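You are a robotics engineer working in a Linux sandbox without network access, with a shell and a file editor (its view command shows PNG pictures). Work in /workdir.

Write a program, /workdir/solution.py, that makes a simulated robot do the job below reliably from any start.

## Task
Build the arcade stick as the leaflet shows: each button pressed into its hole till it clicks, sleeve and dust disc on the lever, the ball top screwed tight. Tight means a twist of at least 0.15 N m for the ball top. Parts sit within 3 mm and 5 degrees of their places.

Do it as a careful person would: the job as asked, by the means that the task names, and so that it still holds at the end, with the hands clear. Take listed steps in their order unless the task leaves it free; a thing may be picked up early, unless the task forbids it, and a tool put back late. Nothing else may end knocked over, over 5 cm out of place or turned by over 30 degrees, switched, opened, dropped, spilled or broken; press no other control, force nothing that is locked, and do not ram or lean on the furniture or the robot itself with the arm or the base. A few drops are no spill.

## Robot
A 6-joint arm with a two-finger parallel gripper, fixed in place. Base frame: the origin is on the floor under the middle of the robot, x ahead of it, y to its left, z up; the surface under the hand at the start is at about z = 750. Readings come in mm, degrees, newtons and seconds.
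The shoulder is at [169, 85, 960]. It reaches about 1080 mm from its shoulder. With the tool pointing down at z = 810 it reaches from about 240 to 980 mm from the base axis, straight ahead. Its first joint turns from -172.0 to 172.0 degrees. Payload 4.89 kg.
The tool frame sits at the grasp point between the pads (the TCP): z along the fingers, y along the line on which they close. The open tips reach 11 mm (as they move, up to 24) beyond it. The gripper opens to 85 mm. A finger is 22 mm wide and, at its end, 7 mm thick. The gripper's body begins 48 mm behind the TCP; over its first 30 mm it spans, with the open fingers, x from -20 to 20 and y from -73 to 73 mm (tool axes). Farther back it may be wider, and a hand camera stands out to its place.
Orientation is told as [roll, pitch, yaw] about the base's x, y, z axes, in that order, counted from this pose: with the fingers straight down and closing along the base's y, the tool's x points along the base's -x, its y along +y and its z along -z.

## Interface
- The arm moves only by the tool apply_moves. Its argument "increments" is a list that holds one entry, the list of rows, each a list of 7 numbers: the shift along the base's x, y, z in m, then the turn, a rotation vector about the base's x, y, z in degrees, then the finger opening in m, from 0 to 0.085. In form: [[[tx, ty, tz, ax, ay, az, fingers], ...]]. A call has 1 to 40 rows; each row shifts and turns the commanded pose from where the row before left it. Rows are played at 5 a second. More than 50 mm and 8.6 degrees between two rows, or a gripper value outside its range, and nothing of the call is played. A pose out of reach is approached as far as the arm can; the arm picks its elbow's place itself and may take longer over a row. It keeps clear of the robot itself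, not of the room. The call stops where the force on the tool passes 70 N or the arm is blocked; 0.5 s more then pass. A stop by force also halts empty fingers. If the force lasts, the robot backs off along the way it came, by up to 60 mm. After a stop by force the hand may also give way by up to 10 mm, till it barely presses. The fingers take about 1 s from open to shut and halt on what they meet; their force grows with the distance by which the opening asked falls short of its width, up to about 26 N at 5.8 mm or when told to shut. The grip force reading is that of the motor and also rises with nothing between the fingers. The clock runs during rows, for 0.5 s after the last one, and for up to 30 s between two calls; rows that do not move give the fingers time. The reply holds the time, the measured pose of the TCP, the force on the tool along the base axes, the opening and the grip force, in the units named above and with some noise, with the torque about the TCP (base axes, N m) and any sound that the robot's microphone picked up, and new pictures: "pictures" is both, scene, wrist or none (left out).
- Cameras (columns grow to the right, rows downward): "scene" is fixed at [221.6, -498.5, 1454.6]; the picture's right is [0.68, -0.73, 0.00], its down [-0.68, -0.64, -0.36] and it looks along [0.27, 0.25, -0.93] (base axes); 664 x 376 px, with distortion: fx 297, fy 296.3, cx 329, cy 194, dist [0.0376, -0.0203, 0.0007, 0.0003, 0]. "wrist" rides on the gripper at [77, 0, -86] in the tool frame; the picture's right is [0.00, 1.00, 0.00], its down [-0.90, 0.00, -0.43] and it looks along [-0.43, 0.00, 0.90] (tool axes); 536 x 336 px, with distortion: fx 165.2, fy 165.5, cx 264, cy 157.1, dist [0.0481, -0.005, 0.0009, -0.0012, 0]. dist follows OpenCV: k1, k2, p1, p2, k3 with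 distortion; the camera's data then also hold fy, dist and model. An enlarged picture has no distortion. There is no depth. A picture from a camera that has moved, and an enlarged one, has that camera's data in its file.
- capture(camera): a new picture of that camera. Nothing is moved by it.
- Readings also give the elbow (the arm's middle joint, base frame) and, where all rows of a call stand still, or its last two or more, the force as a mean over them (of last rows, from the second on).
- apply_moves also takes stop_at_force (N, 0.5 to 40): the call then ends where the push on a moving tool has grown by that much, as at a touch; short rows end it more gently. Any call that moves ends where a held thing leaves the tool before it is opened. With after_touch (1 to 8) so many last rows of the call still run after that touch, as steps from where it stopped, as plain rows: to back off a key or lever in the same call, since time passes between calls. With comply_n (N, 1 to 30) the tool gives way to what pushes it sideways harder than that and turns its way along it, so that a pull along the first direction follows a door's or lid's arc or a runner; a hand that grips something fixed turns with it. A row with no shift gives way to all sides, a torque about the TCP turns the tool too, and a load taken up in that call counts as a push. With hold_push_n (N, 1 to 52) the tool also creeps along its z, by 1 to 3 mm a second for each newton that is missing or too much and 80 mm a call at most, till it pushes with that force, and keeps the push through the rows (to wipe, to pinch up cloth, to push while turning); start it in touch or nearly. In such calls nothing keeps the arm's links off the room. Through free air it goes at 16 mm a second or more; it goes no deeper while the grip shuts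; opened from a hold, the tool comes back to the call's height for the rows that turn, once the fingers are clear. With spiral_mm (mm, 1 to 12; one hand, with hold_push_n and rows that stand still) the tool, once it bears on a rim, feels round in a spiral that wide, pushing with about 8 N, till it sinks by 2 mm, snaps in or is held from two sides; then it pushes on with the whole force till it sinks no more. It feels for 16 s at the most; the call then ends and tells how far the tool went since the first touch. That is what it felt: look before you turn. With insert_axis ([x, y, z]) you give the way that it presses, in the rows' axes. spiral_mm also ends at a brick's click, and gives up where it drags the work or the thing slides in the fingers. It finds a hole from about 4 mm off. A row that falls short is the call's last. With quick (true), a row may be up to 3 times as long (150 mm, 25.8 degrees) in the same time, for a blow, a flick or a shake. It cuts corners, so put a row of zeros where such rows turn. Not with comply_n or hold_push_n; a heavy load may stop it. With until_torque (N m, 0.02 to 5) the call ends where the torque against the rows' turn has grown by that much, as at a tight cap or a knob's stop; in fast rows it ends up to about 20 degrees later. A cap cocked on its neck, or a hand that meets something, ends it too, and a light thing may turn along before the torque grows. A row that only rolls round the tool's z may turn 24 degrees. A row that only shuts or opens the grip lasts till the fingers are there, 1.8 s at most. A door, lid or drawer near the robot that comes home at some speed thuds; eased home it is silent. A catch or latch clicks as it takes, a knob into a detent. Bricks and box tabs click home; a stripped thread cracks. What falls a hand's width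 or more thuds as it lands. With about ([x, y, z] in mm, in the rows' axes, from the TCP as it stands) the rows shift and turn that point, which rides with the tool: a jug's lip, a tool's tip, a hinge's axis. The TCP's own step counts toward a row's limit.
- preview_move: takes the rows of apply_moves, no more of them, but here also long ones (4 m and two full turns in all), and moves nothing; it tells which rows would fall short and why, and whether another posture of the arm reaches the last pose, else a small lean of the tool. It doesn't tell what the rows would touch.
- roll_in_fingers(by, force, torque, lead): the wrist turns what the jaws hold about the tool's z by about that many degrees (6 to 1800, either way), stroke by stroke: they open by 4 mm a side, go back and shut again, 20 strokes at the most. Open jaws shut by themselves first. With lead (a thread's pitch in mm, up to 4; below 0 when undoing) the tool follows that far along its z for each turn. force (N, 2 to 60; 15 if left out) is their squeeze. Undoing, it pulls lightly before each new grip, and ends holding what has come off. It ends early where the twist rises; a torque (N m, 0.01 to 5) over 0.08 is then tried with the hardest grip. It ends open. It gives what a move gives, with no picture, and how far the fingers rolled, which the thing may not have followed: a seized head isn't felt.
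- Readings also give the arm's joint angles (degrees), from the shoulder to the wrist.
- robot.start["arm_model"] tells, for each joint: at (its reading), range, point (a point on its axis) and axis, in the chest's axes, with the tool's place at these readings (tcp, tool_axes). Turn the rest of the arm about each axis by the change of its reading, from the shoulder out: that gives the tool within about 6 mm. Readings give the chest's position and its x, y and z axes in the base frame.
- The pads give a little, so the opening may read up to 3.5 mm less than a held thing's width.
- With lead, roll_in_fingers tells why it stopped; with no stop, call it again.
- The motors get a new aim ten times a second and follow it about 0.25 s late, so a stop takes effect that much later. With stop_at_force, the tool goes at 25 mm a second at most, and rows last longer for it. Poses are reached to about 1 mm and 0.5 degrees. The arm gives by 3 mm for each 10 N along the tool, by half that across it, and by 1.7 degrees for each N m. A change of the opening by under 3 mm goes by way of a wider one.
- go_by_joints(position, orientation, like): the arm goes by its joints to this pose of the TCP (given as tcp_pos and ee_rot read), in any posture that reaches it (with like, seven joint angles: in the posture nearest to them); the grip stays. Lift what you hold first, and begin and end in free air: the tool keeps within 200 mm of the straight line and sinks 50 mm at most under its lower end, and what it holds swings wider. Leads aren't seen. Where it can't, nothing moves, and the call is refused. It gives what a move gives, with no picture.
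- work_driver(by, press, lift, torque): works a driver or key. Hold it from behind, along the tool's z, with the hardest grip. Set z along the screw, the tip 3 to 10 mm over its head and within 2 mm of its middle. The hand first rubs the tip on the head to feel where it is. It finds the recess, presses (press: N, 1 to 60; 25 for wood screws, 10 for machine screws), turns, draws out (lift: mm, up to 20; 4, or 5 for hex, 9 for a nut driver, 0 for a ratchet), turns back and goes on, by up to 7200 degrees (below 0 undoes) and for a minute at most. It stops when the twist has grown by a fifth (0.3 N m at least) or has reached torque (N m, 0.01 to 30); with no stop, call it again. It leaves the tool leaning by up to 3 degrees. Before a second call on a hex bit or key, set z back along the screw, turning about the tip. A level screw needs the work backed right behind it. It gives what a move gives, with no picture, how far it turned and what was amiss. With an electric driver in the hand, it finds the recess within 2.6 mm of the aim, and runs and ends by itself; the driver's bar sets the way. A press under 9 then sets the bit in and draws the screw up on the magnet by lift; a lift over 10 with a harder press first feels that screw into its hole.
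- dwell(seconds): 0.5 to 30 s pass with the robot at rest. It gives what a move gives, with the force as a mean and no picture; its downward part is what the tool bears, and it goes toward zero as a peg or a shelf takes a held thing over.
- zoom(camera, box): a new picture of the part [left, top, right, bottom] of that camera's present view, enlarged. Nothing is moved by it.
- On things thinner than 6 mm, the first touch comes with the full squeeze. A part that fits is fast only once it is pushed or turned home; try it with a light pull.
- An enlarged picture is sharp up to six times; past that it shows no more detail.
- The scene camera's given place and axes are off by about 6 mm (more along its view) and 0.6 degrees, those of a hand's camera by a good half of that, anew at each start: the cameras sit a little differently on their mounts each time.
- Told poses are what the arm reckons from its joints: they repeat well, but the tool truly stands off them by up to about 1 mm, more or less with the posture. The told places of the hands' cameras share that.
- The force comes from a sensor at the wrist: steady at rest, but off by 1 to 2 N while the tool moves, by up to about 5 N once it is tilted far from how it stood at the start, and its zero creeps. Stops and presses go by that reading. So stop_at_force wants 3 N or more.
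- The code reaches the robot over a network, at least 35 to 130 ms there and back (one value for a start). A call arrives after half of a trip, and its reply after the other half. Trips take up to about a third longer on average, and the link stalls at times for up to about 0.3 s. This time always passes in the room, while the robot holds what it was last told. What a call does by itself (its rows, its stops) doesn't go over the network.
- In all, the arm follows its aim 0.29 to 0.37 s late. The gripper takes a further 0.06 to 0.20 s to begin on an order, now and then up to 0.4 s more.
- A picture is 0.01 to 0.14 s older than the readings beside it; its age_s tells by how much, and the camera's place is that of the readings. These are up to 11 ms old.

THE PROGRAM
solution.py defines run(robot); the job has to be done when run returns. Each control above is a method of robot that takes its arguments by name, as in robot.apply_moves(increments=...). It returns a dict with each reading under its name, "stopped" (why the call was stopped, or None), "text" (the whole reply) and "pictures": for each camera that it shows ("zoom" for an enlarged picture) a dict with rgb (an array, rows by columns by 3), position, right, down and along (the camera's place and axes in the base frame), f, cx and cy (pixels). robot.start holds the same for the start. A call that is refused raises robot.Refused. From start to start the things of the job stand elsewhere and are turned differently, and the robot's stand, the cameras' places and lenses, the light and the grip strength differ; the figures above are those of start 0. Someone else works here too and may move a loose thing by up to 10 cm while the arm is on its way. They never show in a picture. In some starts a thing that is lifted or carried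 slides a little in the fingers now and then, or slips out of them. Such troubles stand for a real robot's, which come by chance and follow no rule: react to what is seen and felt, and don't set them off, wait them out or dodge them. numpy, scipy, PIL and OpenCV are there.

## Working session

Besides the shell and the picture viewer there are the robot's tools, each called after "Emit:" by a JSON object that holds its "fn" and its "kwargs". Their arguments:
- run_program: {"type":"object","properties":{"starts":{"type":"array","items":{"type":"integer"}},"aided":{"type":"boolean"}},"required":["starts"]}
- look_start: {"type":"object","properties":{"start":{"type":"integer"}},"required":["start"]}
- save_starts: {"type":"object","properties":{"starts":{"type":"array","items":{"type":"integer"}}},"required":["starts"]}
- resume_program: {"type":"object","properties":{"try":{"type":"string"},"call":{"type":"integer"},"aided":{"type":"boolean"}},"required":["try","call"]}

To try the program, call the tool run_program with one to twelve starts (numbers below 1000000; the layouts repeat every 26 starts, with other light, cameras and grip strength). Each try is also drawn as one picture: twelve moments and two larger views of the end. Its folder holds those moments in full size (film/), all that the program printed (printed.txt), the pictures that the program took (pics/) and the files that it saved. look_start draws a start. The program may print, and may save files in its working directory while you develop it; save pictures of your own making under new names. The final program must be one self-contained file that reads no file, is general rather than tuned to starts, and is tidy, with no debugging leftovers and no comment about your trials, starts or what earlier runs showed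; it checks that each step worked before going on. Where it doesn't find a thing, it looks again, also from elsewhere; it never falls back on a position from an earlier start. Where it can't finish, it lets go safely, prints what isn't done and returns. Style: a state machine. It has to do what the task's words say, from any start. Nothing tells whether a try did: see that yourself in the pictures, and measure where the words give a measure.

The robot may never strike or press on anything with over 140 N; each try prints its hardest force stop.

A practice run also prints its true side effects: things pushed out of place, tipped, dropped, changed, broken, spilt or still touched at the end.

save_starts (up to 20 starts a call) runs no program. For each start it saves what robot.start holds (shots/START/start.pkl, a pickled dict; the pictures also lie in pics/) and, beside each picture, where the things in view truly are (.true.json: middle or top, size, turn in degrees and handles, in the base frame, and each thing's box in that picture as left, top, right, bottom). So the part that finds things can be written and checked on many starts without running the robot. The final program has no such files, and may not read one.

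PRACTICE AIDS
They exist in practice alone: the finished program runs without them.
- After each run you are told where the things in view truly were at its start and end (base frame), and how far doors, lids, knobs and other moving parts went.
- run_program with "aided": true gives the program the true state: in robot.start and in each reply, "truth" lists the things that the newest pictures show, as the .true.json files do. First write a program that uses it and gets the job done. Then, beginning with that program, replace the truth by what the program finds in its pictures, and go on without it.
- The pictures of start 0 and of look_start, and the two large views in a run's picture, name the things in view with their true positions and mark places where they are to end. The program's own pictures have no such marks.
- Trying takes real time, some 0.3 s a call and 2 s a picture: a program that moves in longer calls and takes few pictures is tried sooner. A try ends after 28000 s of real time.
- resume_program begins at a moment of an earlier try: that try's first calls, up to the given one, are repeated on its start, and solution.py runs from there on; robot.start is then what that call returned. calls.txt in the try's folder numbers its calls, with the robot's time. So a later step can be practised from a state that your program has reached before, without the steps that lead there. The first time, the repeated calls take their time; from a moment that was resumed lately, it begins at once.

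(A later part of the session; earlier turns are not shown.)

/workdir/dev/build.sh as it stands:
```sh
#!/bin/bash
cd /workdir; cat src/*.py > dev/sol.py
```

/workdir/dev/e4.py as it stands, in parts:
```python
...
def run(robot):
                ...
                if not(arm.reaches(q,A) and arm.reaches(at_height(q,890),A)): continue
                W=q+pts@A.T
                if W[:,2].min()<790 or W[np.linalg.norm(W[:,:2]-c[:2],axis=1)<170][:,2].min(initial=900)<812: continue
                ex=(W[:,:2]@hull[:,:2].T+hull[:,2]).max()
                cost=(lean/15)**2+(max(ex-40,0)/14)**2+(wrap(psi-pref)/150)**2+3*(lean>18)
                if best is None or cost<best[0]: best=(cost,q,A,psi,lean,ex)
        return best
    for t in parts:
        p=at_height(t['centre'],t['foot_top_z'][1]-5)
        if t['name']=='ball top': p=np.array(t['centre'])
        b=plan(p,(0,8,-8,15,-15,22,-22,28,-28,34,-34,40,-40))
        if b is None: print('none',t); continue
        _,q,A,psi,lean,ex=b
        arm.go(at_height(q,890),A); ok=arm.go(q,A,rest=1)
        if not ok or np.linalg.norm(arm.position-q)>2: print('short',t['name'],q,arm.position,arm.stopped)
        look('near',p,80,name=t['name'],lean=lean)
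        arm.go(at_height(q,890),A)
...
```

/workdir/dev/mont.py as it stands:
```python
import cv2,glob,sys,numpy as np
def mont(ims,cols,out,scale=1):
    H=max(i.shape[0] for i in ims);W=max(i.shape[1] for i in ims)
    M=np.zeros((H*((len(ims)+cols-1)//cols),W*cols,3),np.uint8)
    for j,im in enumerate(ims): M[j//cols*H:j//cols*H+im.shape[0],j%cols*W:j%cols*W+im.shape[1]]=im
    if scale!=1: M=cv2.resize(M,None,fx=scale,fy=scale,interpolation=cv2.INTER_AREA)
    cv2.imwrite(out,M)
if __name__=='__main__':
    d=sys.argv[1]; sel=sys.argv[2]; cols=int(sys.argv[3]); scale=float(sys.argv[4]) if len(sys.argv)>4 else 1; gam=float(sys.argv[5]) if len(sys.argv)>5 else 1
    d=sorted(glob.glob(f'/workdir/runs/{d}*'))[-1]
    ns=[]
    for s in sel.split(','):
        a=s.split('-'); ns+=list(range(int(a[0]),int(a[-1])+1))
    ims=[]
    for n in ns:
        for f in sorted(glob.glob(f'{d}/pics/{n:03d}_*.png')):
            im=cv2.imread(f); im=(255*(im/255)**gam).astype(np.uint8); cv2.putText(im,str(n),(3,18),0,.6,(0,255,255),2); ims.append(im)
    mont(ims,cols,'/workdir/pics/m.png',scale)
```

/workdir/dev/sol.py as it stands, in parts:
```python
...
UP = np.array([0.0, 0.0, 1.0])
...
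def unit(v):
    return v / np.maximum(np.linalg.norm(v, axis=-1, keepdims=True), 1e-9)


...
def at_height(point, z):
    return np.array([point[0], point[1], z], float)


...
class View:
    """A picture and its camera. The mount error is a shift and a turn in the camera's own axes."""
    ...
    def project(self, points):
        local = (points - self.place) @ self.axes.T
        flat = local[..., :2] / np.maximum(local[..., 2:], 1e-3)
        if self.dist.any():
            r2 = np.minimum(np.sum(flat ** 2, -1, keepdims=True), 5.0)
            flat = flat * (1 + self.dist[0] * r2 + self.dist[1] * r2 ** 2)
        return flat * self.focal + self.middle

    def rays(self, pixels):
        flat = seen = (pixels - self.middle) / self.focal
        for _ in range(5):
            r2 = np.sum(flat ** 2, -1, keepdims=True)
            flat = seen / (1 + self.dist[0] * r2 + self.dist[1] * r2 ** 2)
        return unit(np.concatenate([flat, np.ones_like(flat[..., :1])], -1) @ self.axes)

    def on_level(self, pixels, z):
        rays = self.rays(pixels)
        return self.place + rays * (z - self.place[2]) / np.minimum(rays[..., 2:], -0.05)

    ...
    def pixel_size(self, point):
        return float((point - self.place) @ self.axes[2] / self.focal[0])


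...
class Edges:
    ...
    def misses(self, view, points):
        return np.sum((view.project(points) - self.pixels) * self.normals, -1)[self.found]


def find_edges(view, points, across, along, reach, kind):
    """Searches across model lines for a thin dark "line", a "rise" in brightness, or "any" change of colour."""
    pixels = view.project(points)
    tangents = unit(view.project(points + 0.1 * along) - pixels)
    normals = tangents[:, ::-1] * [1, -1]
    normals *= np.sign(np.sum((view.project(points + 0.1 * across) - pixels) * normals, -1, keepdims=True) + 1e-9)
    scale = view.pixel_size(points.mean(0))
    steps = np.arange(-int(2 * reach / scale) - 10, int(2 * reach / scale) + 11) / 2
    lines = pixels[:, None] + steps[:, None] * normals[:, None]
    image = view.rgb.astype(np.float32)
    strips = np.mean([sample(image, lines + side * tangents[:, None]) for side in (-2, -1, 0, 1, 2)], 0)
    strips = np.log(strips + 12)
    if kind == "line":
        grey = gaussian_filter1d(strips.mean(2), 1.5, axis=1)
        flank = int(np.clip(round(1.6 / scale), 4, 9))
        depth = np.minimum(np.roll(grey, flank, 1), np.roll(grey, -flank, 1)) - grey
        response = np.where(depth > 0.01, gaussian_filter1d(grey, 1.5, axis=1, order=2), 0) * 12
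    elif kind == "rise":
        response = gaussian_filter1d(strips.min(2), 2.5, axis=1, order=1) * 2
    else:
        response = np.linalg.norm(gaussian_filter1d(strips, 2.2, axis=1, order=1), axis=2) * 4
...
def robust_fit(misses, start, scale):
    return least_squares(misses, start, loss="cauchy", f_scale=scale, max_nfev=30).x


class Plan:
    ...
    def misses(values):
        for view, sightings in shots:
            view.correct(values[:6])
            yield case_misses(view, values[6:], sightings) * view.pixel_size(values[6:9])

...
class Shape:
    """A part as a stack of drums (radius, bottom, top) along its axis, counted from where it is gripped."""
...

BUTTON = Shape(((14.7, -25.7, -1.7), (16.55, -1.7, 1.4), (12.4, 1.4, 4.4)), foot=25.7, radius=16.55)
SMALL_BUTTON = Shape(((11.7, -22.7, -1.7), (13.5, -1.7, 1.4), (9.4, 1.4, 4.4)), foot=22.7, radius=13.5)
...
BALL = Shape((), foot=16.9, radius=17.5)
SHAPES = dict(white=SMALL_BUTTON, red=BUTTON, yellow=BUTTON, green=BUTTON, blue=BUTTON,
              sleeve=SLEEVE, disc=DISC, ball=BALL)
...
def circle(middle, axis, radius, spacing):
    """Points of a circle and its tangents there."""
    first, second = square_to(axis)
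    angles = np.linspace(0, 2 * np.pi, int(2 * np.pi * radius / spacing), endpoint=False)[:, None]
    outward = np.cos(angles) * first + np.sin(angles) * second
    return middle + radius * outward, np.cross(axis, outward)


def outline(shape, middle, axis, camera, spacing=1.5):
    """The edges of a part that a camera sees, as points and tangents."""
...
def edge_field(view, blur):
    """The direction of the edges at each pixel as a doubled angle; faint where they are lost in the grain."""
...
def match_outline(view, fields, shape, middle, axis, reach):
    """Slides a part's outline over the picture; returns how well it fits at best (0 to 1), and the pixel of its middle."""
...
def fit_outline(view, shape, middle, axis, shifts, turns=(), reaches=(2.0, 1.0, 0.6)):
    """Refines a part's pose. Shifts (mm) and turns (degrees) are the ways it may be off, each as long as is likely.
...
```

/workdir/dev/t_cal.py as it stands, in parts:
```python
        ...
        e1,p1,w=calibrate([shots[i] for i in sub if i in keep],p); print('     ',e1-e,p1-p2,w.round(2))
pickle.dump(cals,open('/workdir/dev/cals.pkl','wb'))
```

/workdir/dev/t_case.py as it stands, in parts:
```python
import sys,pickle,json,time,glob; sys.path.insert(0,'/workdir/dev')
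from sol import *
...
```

View /workdir/pics/m.png

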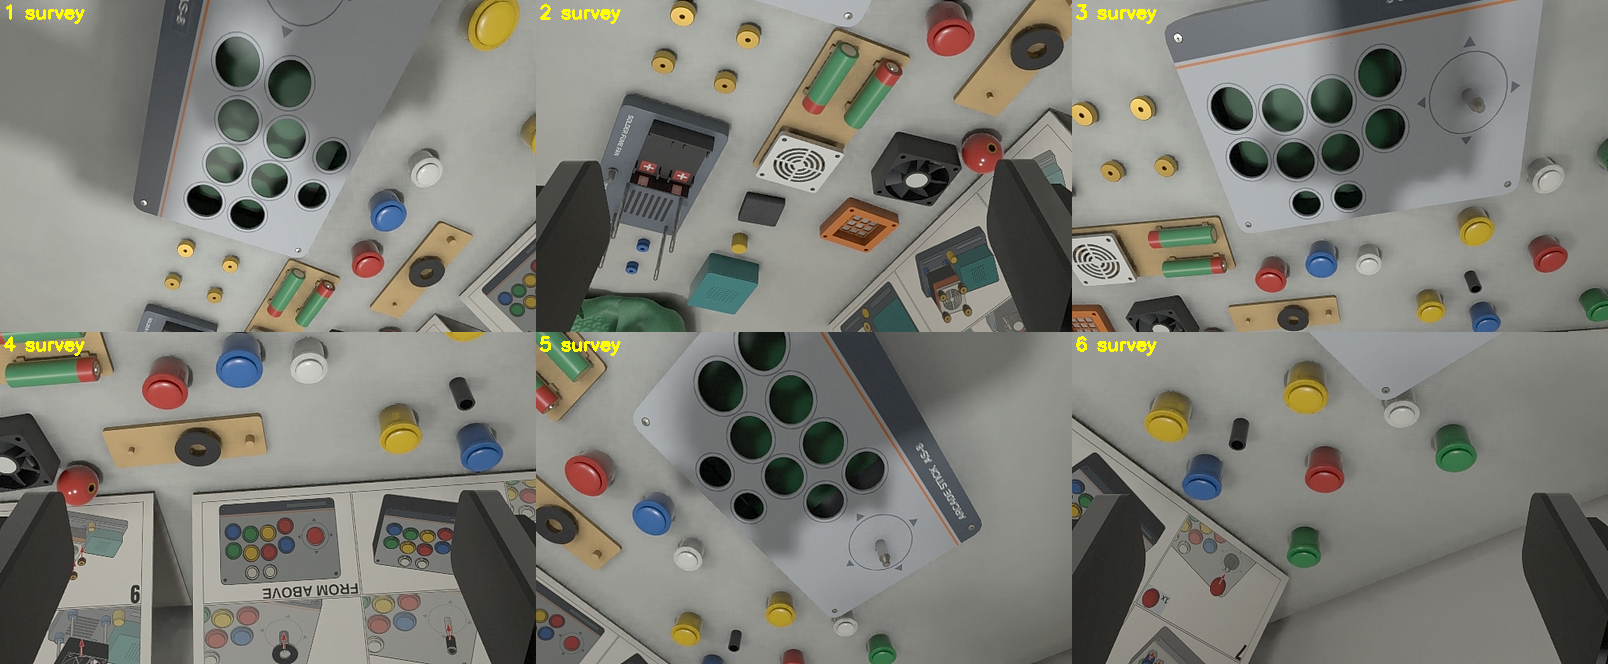

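```bash
cd /workdir && ls runs/004_start4/pics runs/003_start4/* | head -40; dev/build.sh; python3 /tmp/a.py
```

```text
runs/003_start4/pics:
000_scene.json
000_scene.png
000_wrist.json
000_wrist.png

runs/004_start4/pics:
000_scene.json
000_scene.png
000_wrist.json
000_wrist.png
001_zoom.json
001_zoom.png
002_zoom.json
002_zoom.png
003_zoom.json
003_zoom.png
004_zoom.json
004_zoom.png
005_zoom.json
005_zoom.png
006_zoom.json
006_zoom.png
007_zoom.json
007_zoom.png
sleeve 10 min [0.8  0.38] mean [ 0.87  0.51  0.08  0.41  3.71 -0.09 -6.21] sd [0.74 0.65 0.56 0.09 0.49] max [1.04 1.61 4.43 0.24 6.99]
disc 11 min [0.79 0.84] mean [ 0.88  0.88  0.05  0.38  0.34  0.   -0.54] sd [0.85 0.84 0.13 0.01 0.18] max [1.45 1.88 0.63 0.03 0.93]
blue 22 min [0.72 0.65] mean [ 0.8   0.72  0.07  0.62  0.76  0.   -1.85] sd [0.87 0.74 0.26 0.02 0.48] max [1.35 1.99 1.18 0.05 2.73]
red 21 min [0.66 0.58] mean [ 0.78  0.72 -0.32  0.32  0.83 -0.01 -2.03] sd [0.86 0.82 0.32 0.03 0.62] max [1.85 1.7  1.32 0.08 2.93]
yellow 21 min [0.73 0.64] mean [ 0.81  0.72 -0.11  0.12  0.77  0.03 -1.71] sd [0.82 0.9  0.48 0.04 0.89] max [2.07 1.73 1.89 0.11 3.47]
green 21 min [0.63 0.59] mean [ 0.79  0.71  0.05  0.3   0.88 -0.   -2.01] sd [0.84 0.74 0.3  0.02 0.6 ] max [1.32 1.77 1.4  0.05 3.06]
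white 20 min [0.6 0.7] mean [ 0.7   0.81 -0.16  0.53 -0.19 -0.    0.38] sd [0.81 0.73 0.21 0.   0.4 ] max [1.55 2.   0.73 0.01 1.35]
ball 6 min [0.75 0.47] mean [ 0.83  0.52 -0.5   0.46  1.68 -0.21 -3.1 ] sd [0.6  1.01 0.53 0.34 0.59] max [1.22 1.58 2.66 0.55 4.28]
False [(16.5, 0.6, 0.75), (12.4, 4.7, 0.71), (15.6, 2.1, 0.68), (13.0, 6.2, 0.64), (12.9, 2.6, 0.63), (13.9, 5.0, 0.61), (14.6, -23.8, 0.58)]
True [(13.6, 1.0, 0.68), (9.4, 4.6, 0.64), (11.8, -20.0, 0.57), (10.1, 3.2, 0.54), (10.0, 6.1, 0.54), (12.5, 2.1, 0.53), (11.0, 4.8, 0.51)]
```

```bash
cd /workdir && python3 dev/mont.py 004 1-12 3 0.9 0.7
```

```text
(no output)
```

View /workdir/pics/m.png

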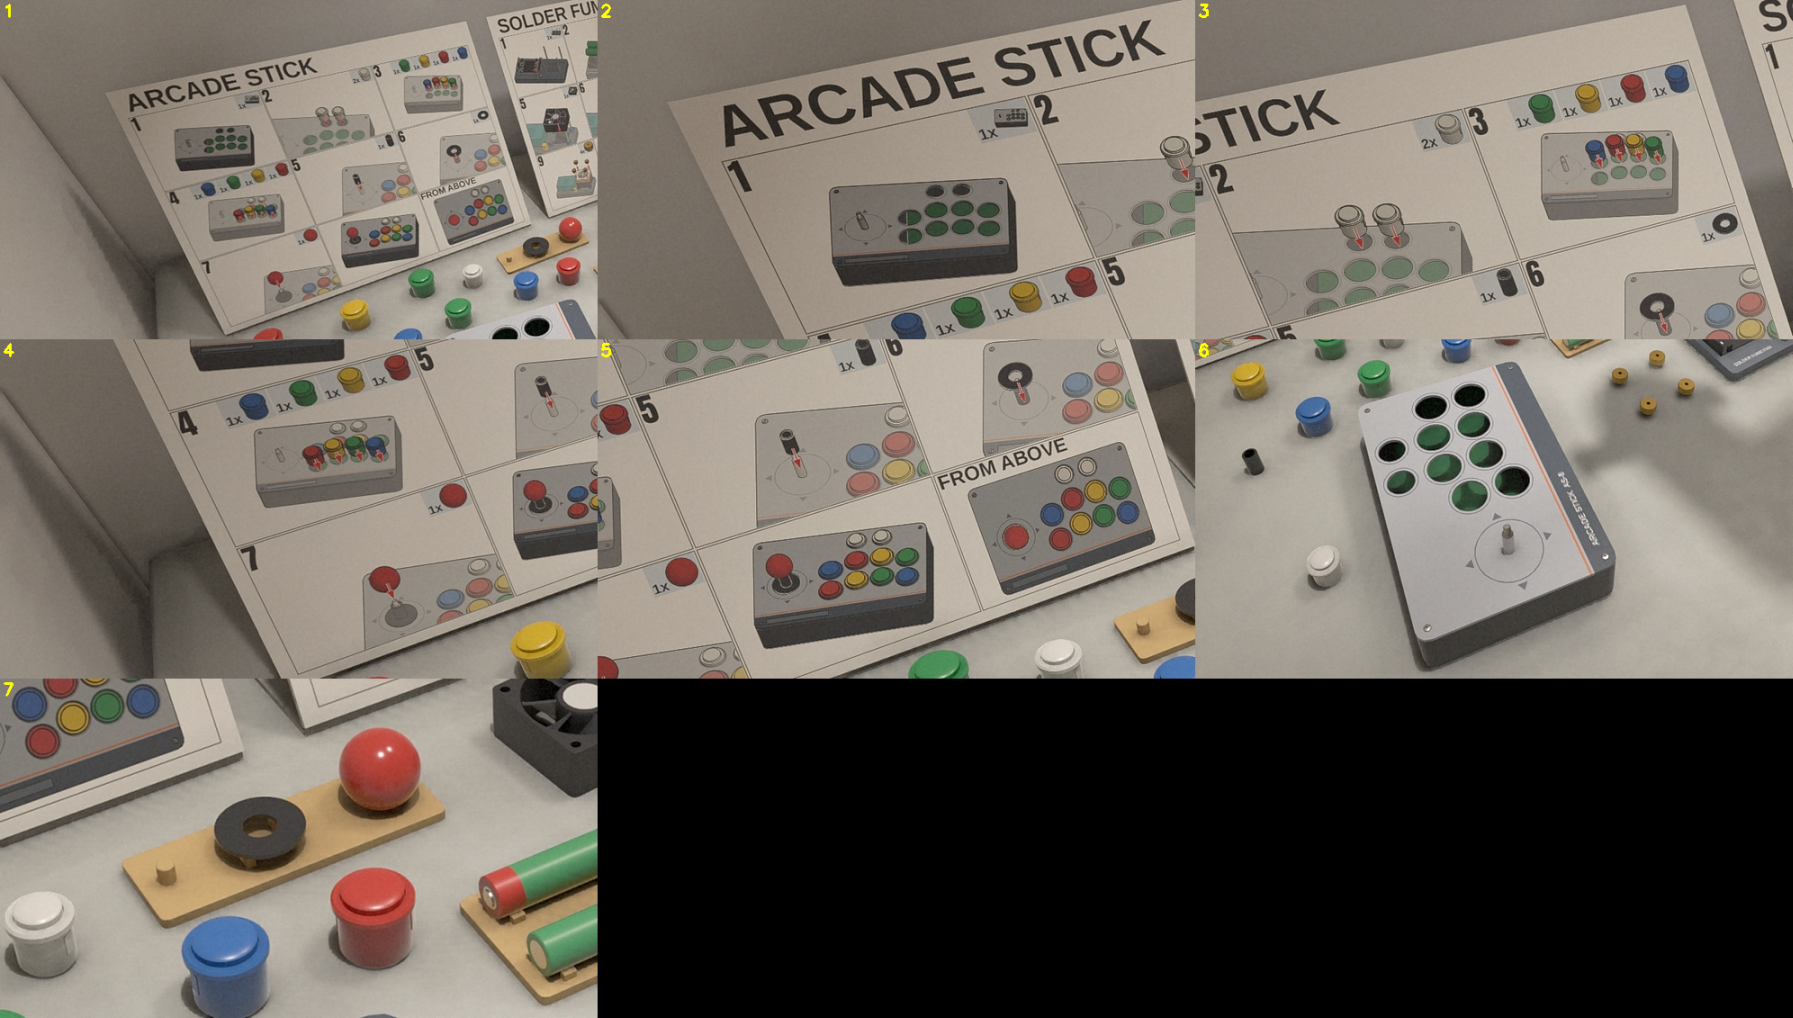

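```bash
cd /workdir && cat > /tmp/b.py <<'E'
import sys,pickle,json,time,glob; sys.path.insert(0,'/workdir/dev')
from sol import *
from mont import mont
cals=pickle.load(open('/workdir/dev/cals.pkl','rb'))
def kind(n): return {'small':'white','lever':'sleeve','dust':'disc'}.get(n.split()[0],n.split()[0])
ims=[]
for d,(e,p) in list(cals.items())[2:4]:
    done=set()
    for l in pickle.load(open(d,'rb')):
        if l['tag']!='near': continue
        k=kind(l['name']); sh=SHAPES[k]
        if k in done or k in('blue','green'): continue
        done.add(k)
        t=min([x for x in l['truth'] if x['name']==l['name']],key=lambda x:np.linalg.norm(x['centre']-l['aim']))
        v=View(l['pic'],e); z=t['foot_top_z'][0]+sh.foot+p[2]-800
        if t['tilt']: z=767
        m=at_height(t['centre'],z)
        sc,px=match_outline(v,edge_field(v,2),sh,m,UP,25); m1=v.on_level(px,z)
        m2,_,share=fit_outline(v,sh,m1,UP,np.diag([5,5,.01]))
        c=v.project(m2).astype(int)
        im=(255*(v.rgb[...,::-1]/255)**.6).astype(np.uint8)
        S=2
        M=np.array([[S,0,-S*c[0]+210],[0,S,-S*c[1]+230]],float)
        im=cv2.warpAffine(im,M,(420,420),flags=cv2.INTER_CUBIC)
        for q in v.project(outline(sh,m2,UP,v.place,2)[0]):
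            cv2.circle(im,tuple(np.rint(M@np.r_[q,1]).astype(int)),1,(255,0,255),-1)
        ims.append(im)
mont(ims,4,'/workdir/pics/m.png')
E
python3 /tmp/b.py
```

```text
(no output)
```

View /workdir/pics/m.png

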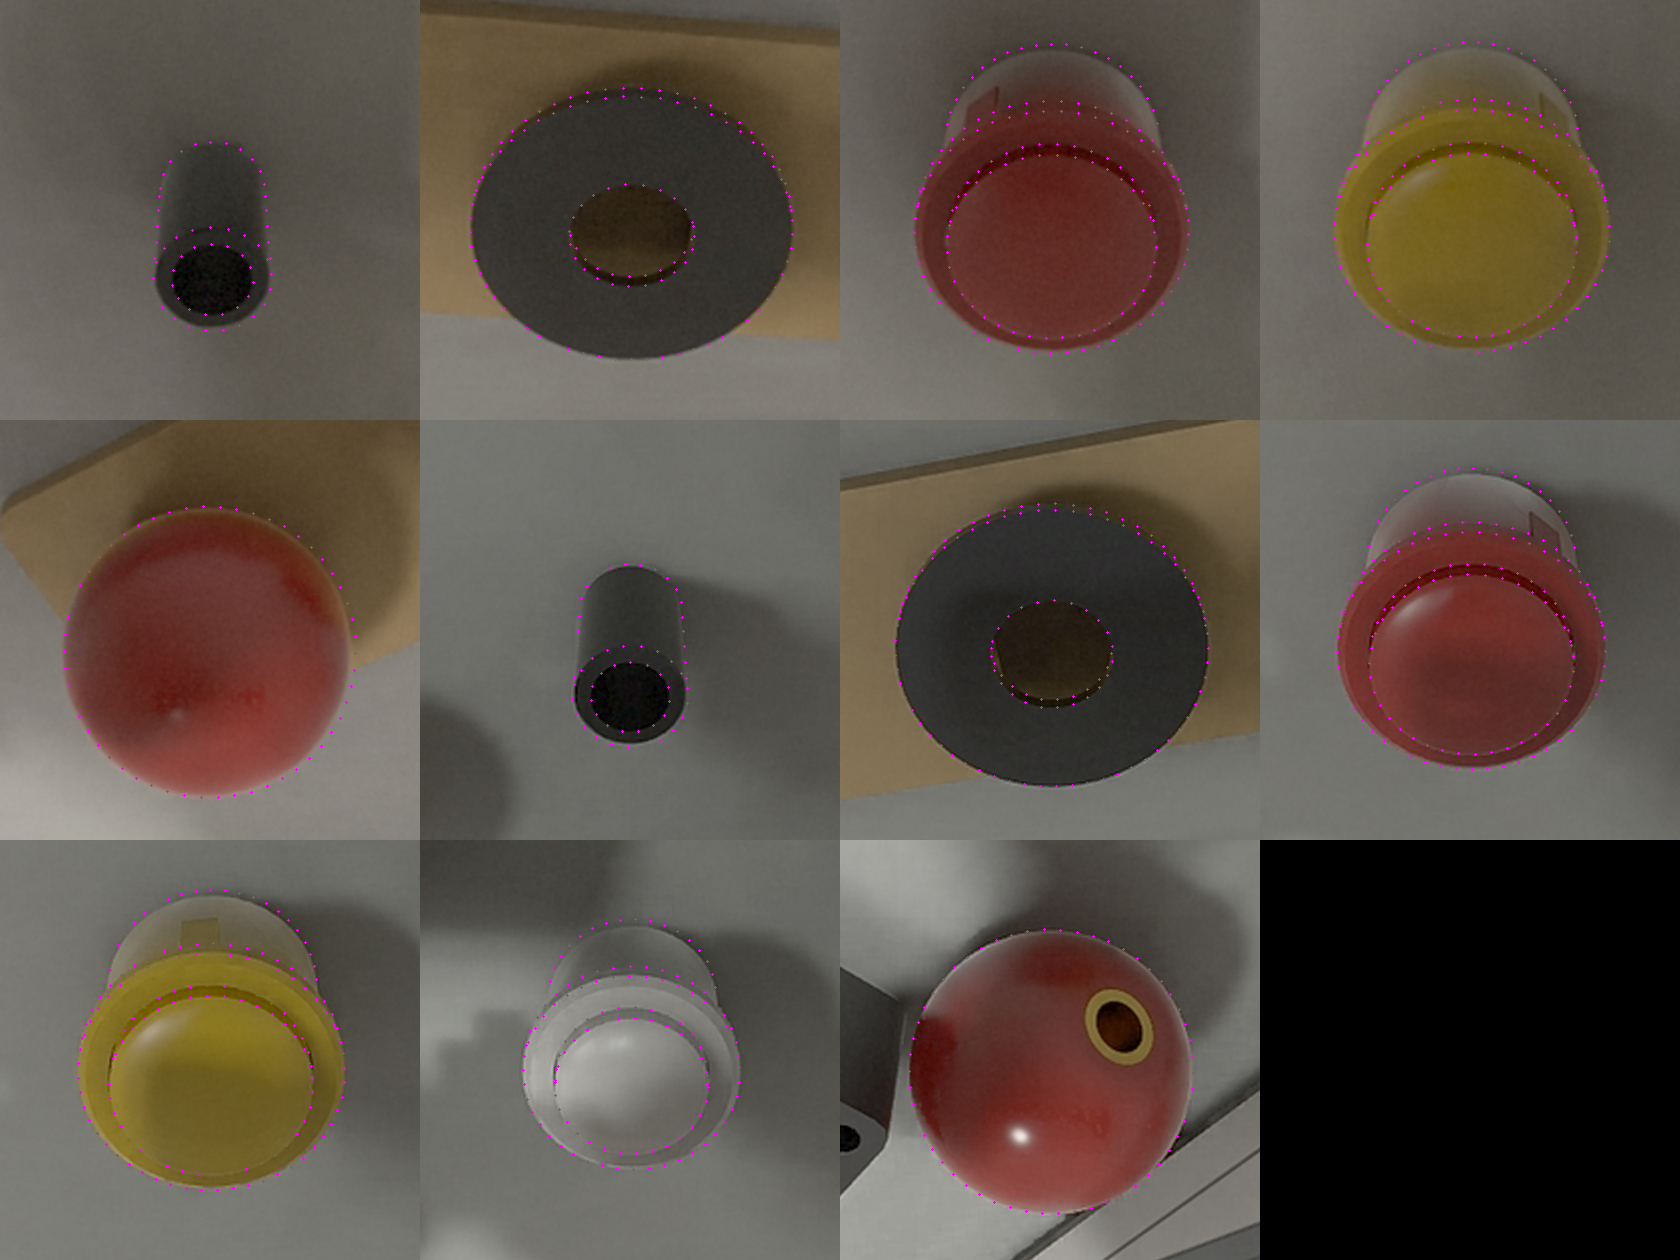

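```bash
cd /workdir && python3 - <<'E'
import re
s=open('src/d_case.py').read()
s=open('src/c_view.py').read()+''
import glob
for f in glob.glob('src/*.py'):
    t=open(f).read()
    if 'def find_edges' in t:
        t=t.replace("""    strips = np.log(strips + 12)
    if kind == "line":""","""    strips = (strips + 12) / (strips.mean(1, keepdims=True) + 12) if kind == "any" else np.log(strips + 12)
    if kind == "line":""")
        open(f,'w').write(t); print(f)
E
dev/build.sh; cat > /tmp/c.py <<'E'
import sys,pickle,json,time,glob; sys.path.insert(0,'/workdir/dev')
from sol import *
import sol
np.set_printoptions(precision=2,suppress=True,linewidth=200)
cals=pickle.load(open('/workdir/dev/cals.pkl','rb'))
def kind(n): return {'small':'white','lever':'sleeve','dust':'disc'}.get(n.split()[0],n.split()[0])
D={}
for d,(e,p) in cals.items():
    for l in pickle.load(open(d,'rb')):
        if l['tag']!='near': continue
        k=kind(l['name']); sh=SHAPES[k]
        t=min([x for x in l['truth'] if x['name']==l['name']],key=lambda x:np.linalg.norm(x['centre']-l['aim']))
        if np.linalg.norm((t['centre']-l['aim'])[:2])>5 or t['tilt']: continue
        v=View(l['pic'],e); z=t['foot_top_z'][0]+sh.foot+p[2]-800
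        m=at_height(t['centre'],z)
        sc,px=match_outline(v,edge_field(v,2),sh,m,UP,25); m1=v.on_level(px,z)
        m2,_,share=fit_outline(v,sh,m1,UP,np.diag([5,5,.01]))
        m3,_,share3=fit_outline(v,sh,m2,UP,np.diag([5,5,5]),reaches=(1,.6))
        D.setdefault(sh,[]).append((v,m2,m3-m2,share,l['lean']))
for sh,L in D.items():
    print(sh); print(' dz',np.mean([x[2][2] for x in L]),np.std([x[2][2] for x in L]),'share',np.mean([x[3] for x in L]))
    if sh is BALL: continue
    circles=[(r,z) for r,b,t in sh.drums for z in (b,t)]+([(sh.bore,sh.drums[0][1]),(sh.bore,sh.drums[0][2])] if sh.bore else [])
    for r,z in circles:
        A=[];B=[]
        for v,m,*_ in L:
            P,T=outline(sh,m,UP,v.place,1.)
            sel=(abs(np.linalg.norm((P-m)[:,:2],axis=1)-r)<.01)&(abs(P[:,2]-m[2]-z)<.01)&(abs(T[:,2])<.1)
            if sel.sum()<3: continue
            P,T=P[sel],T[sel]; out=unit((P-m)*[1,1,0])
            E=find_edges(v,P,out,T,1.0,'any'); s=v.pixel_size(m)
            m0=E.misses(v,P)*s
            A.append(np.c_[(E.misses(v,P+out*.1)*s-m0)*10,(E.misses(v,P+UP*.1)*s-m0)*10]); B.append(m0)
        if not A: continue
        A=np.vstack(A);B=np.concatenate(B)
        x=robust_fit(lambda x:A@x+B,np.zeros(2),.15)
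        print('  ',(r,z),'->',np.array([r,z])+x,len(B),'med miss',np.median(abs(A@x+B)).round(2))
E
python3 /tmp/c.py
python3 - <<'E'
import json,numpy as np,pickle
for s in range(26):
    T=json.load(open(f'/workdir/shots/{s}/pics/000_scene.true.json'))
    T=T if isinstance(T,list) else T['things']
    c=[t for t in T if t['name']=='arcade stick case'][0]; C=np.array(c['centre'][:2])
    P=np.array([t['centre'][:2] for t in T if t['name'].endswith(('button','sleeve','disc','top'))])
    o=np.degrees(np.arctan2(C[1],C[0]-169)); d=P-C; a=(np.degrees(np.arctan2(d[:,1],d[:,0]))-o+180)%360-180; r=np.linalg.norm(d,axis=1)
    b=[t for t in T if t['name']=='ball top']
    print(s,C,c['yaw'],len(P),'r',r.min().round(),r.max().round(),'ang',a.min().round(),a.max().round(),'ball',b and (b[0]['foot_top_z'],b[0]['tilt']))
E
```

```text
src/d_case.py
Shape(drums=((7.0, -12.5, 12.5),), foot=12.5, radius=7.0, bore=4.8)
 dz -5.495831942469385 0.3284918203871791 share 0.5571065136524951
   (7.0, -12.5) -> [  6.65 -12.6 ] 220 med miss 0.07
   (7.0, 12.5) -> [ 6.75 11.86] 427 med miss 0.07
   (4.8, 12.5) -> [ 4.72 12.41] 300 med miss 0.05
Shape(drums=((19.0, -1.0, 1.0),), foot=1.0, radius=19.0, bore=7.4)
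 dz -0.32120078389457585 0.12170771488736748 share 0.8895103468106224
   (19.0, -1.0) -> [18.78 -1.43] 594 med miss 0.07
   (19.0, 1.0) -> [18.99  0.95] 1307 med miss 0.03
   (7.4, -1.0) -> [ 7.23 -0.72] 261 med miss 0.05
   (7.4, 1.0) -> [7.32 1.03] 506 med miss 0.05
Shape(drums=((14.7, -25.7, -1.7), (16.55, -1.7, 1.4), (12.4, 1.4, 4.4)), foot=25.7, radius=16.55, bore=0.0)
 dz -1.3828875866428287 0.4859032441311045 share 0.7374596317217899
   (14.7, -25.7) -> [ 14.61 -23.62] 3508 med miss 0.04
   (16.55, -1.7) -> [16.36 -2.  ] 3844 med miss 0.12
   (16.55, 1.4) -> [16.5   0.71] 8694 med miss 0.08
   (12.4, 1.4) -> [12.28  1.08] 3031 med miss 0.11
   (12.4, 4.4) -> [12.42  4.7 ] 6541 med miss 0.06
Shape(drums=((11.7, -22.7, -1.7), (13.5, -1.7, 1.4), (9.4, 1.4, 4.4)), foot=22.7, radius=13.5, bore=0.0)
 dz 0.28811061191941006 0.3751617932747429 share 0.8092693212906086
   (11.7, -22.7) -> [ 11.6  -20.53] 691 med miss 0.04
   (13.5, -1.7) -> [13.54 -1.4 ] 745 med miss 0.14
   (13.5, 1.4) -> [13.6   1.08] 1676 med miss 0.06
   (9.4, 1.4) -> [9.29 1.2 ] 585 med miss 0.09
   (9.4, 4.4) -> [9.4  4.66] 1163 med miss 0.05
Shape(drums=(), foot=16.9, radius=17.5, bore=0.0)
 dz -2.638350860891402 0.24272598517530725 share 0.5107033639143731
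0 [ 525. -362.] -135.0 13 r 132.0 304.0 ang -42.0 103.0 ball ([755.0, 788.0], 0)
1 [ 335. -473.] -87.0 13 r 141.0 421.0 ang -52.0 60.0 ball ([738.0, 795.0], 115)
2 [341. 454.] 136.0 12 r 144.0 400.0 ang -71.0 37.0 ball ([750.0, 783.0], 0)
3 [502. 512.] -94.0 13 r 127.0 349.0 ang -94.0 45.0 ball ([755.0, 788.0], 0)
4 [563. 378.] -9.0 13 r 135.0 352.0 ang -79.0 42.0 ball ([755.0, 788.0], 0)
5 [534. 320.] -169.0 13 r 200.0 436.0 ang -62.0 29.0 ball ([755.0, 788.0], 0)
6 [433. 527.] -44.0 13 r 156.0 268.0 ang -69.0 73.0 ball ([750.0, 783.0], 0)
7 [452. 363.] 82.0 13 r 158.0 415.0 ang -78.0 27.0 ball ([755.0, 788.0], 0)
8 [504. 396.] -83.0 13 r 130.0 408.0 ang -74.0 20.0 ball ([750.0, 783.0], 0)
9 [ 215. -544.] 90.0 13 r 126.0 407.0 ang -17.0 121.0 ball ([750.0, 783.0], 0)
10 [ 566. -286.] -136.0 13 r 146.0 275.0 ang -31.0 81.0 ball ([750.0, 783.0], 0)
11 [380. 552.] 86.0 13 r 150.0 416.0 ang -138.0 -40.0 ball ([755.0, 788.0], 0)
12 [501. 440.] 6.0 13 r 179.0 380.0 ang -87.0 17.0 ball ([755.0, 788.0], 0)
13 [500. 620.] 70.0 13 r 167.0 387.0 ang -174.0 -6.0 ball ([739.0, 794.0], 64)
14 [588. 107.] -86.0 13 r 154.0 359.0 ang -52.0 60.0 ball ([738.0, 795.0], 115)
15 [617.  41.] -5.0 13 r 147.0 407.0 ang -39.0 64.0 ball ([750.0, 783.0], 0)
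16 [529. 364.] -93.0 13 r 145.0 344.0 ang -88.0 99.0 ball ([755.0, 788.0], 0)
17 [495. 408.] -96.0 13 r 125.0 359.0 ang -88.0 49.0 ball ([750.0, 783.0], 0)
18 [ 327. -534.] -83.0 13 r 133.0 396.0 ang -46.0 68.0 ball ([755.0, 788.0], 0)
19 [422. 293.] 22.0 13 r 187.0 434.0 ang -83.0 7.0 ball ([743.0, 789.0], 115)
20 [ 533. -346.] 52.0 13 r 138.0 349.0 ang -36.0 103.0 ball ([738.0, 795.0], 111)
21 [575. 216.] -89.0 13 r 139.0 318.0 ang -65.0 63.0 ball ([755.0, 788.0], 0)
22 [395. 453.] 87.0 13 r 182.0 391.0 ang -95.0 4.0 ball ([755.0, 788.0], 0)
23 [526. 464.] -85.0 13 r 135.0 332.0 ang -91.0 38.0 ball ([755.0, 788.0], 0)
24 [ 304. -502.] -38.0 13 r 199.0 381.0 ang -40.0 50.0 ball ([755.0, 788.0], 0)
25 [588. 418.] -88.0 13 r 126.0 321.0 ang -93.0 70.0 ball ([750.0, 783.0], 0)
```

```bash
cd /workdir && python3 - <<'E'
t=open('src/e_parts.py').read()
a=t.index('BUTTON = Shape'); b=t.index('SHAPES =')
t=t[:a]+'''BUTTON = Shape(((14.6, -23.7, -1.7), (16.5, -1.7, 0.8), (12.4, 0.8, 4.7)), foot=25.7, radius=16.5)
SMALL_BUTTON = Shape(((11.6, -20.6, -1.7), (13.55, -1.7, 1.0), (9.4, 1.0, 4.7)), foot=22.7, radius=13.5)
SLEEVE = Shape(((6.75, -12.5, 12.1),), foot=12.5, radius=6.75, bore=4.7)
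DISC = Shape(((18.95, -1.0, 1.0),), foot=1.0, radius=19.0, bore=7.3)
BALL = Shape((), foot=16.5, radius=17.3)
'''+t[b:]
open('src/e_parts.py','w').write(t)
E
dev/build.sh; python3 /tmp/c.py | grep -A1 Shape | grep dz; cat > /tmp/d.py <<'E'
import sys,pickle,json,time,glob; sys.path.insert(0,'/workdir/dev')
from sol import *
from mont import mont
np.set_printoptions(precision=2,suppress=True,linewidth=200)
cals=pickle.load(open('/workdir/dev/cals.pkl','rb'))
ims=[]
for d,(e,p) in cals.items():
    S=[]
    for l in pickle.load(open(d,'rb')):
        if not(l['tag']=='ball' or l.get('name')=='ball top'): continue
        t=[x for x in l['truth'] if x['name']=='ball top'][0]
        v=View(l['pic'],e); m=np.array(t['centre'])
        sc,px=match_outline(v,edge_field(v,2),BALL,m,UP,25); m1=v.on_level(px,m[2])
        m2,_,share=fit_outline(v,BALL,m1,UP,np.diag([5,5,5]))
        P,T=outline(BALL,m2,UP,v.place,1.); E=find_edges(v,P,P-m2,T,.6,'any'); S.append((v,E,m2,share))
        if t['tilt']: ims.append((255*(v.rgb[:,100:436,::-1]/255)**.6).astype(np.uint8))
    def mis(x):
        out=[]
        for v,E,*_ in S:
            r=v.rays(E.pixels[E.found]); out.append(np.linalg.norm(np.cross(r,x[:3]-v.place),axis=1)-x[3])
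        return np.concatenate(out)
    x=robust_fit(mis,np.r_[m,17.3],.2)
    print(d[-18:-8],t['centre'],t['foot_top_z'],t['tilt'],x,'above table',(x[2]-p[2]+50).round(2),[round(s[2][2]-x[2],1).item() for s in S],[round(s[3],2).item() for s in S])
mont(ims,5,'/workdir/pics/m.png')
E
python3 /tmp/d.py
```

```text
 dz -0.9714058944660678 0.4215022410638559 share 0.8605920752481323
 dz 0.10023179434201458 0.12701756116540266 share 0.9027573668858261
 dz -0.12814258283022034 0.2563567862925439 share 0.8889838673529691
 dz 0.12573481455305568 0.3651868545182478 share 0.8708303945730647
 dz -1.1213974907050026 0.7664921861587715 share 0.8117283950617283
08_start13 [730.0, 309.0, 767.0] [739.0, 794.0] 64 [729.96 311.23 766.39  17.35] above table 16.61 [0.6, 0.9, 0.6, -0.7, 0.6] [0.95, 0.94, 0.9, 0.96, 0.88]
009_start1 [151.0, -755.0, 766.0] [738.0, 795.0] 115 [ 150.2  -755.25  766.13   17.5 ] above table 16.08 [0.7, 0.8, 1.9, 1.1, 1.8] [0.9, 0.92, 0.94, 0.72, 0.97]
09_start11 [723.0, 317.0, 772.0] [755.0, 788.0] 0 [721.81 316.17 770.97  17.27] above table 21.15 [-1.7, 0.7, 0.4, 0.0, 0.7] [0.99, 0.93, 0.94, 0.84, 0.87]
09_start14 [853.0, -98.0, 766.0] [738.0, 795.0] 115 [853.14 -96.4  766.11  17.4 ] above table 16.1 [1.3, 0.4, 1.4, 0.5, 2.2] [0.88, 0.9, 0.95, 0.81, 0.94]
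09_start19 [708.0, 100.0, 766.0] [743.0, 789.0] 115 [706.77 100.44 766.39  17.48] above table 16.37 [0.3, 0.7, 1.9, 1.1, 1.5] [0.89, 0.85, 0.92, 0.71, 0.97]
009_start2 [520.0, 602.0, 767.0] [750.0, 783.0] 0 [520.06 603.18 765.72  17.25] above table 16.07 [-0.4, -0.7, 0.7, -0.6, 0.2] [0.91, 0.8, 0.94, 0.85, 0.95]
09_start20 [590.0, -657.0, 766.0] [738.0, 795.0] 111 [ 591.72 -656.65  766.62   17.4 ] above table 16.6 [0.6, 0.3, 1.2, 1.2, 0.5] [0.91, 0.9, 0.9, 0.87, 0.78]
09_start23 [723.0, 320.0, 772.0] [755.0, 788.0] 0 [722.75 320.29 771.5   17.27] above table 21.28 [-2.3, 0.1, -0.0, 0.9, 0.3] [0.94, 0.95, 0.9, 0.91, 0.92]
009_start3 [735.0, 375.0, 772.0] [755.0, 788.0] 0 [734.82 374.14 770.49  17.34] above table 20.95 [-1.4, 0.9, 0.6, 0.7, 0.5] [0.95, 0.93, 0.97, 0.87, 0.89]
009_start5 [839.0, 206.0, 772.0] [755.0, 788.0] 0 [839.3  206.96 770.95  17.27] above table 20.99 [-1.4, -0.3, 0.8, 0.9, 0.1] [0.79, 0.81, 0.87, 0.84, 0.94]
009_start9 [258.0, -772.0, 767.0] [750.0, 783.0] 0 [ 258.76 -772.39  766.09   17.23] above table 16.18 [-1.7, -0.1, 0.7, 0.7, 0.7] [0.8, 0.92, 0.94, 0.91, 0.97]
```

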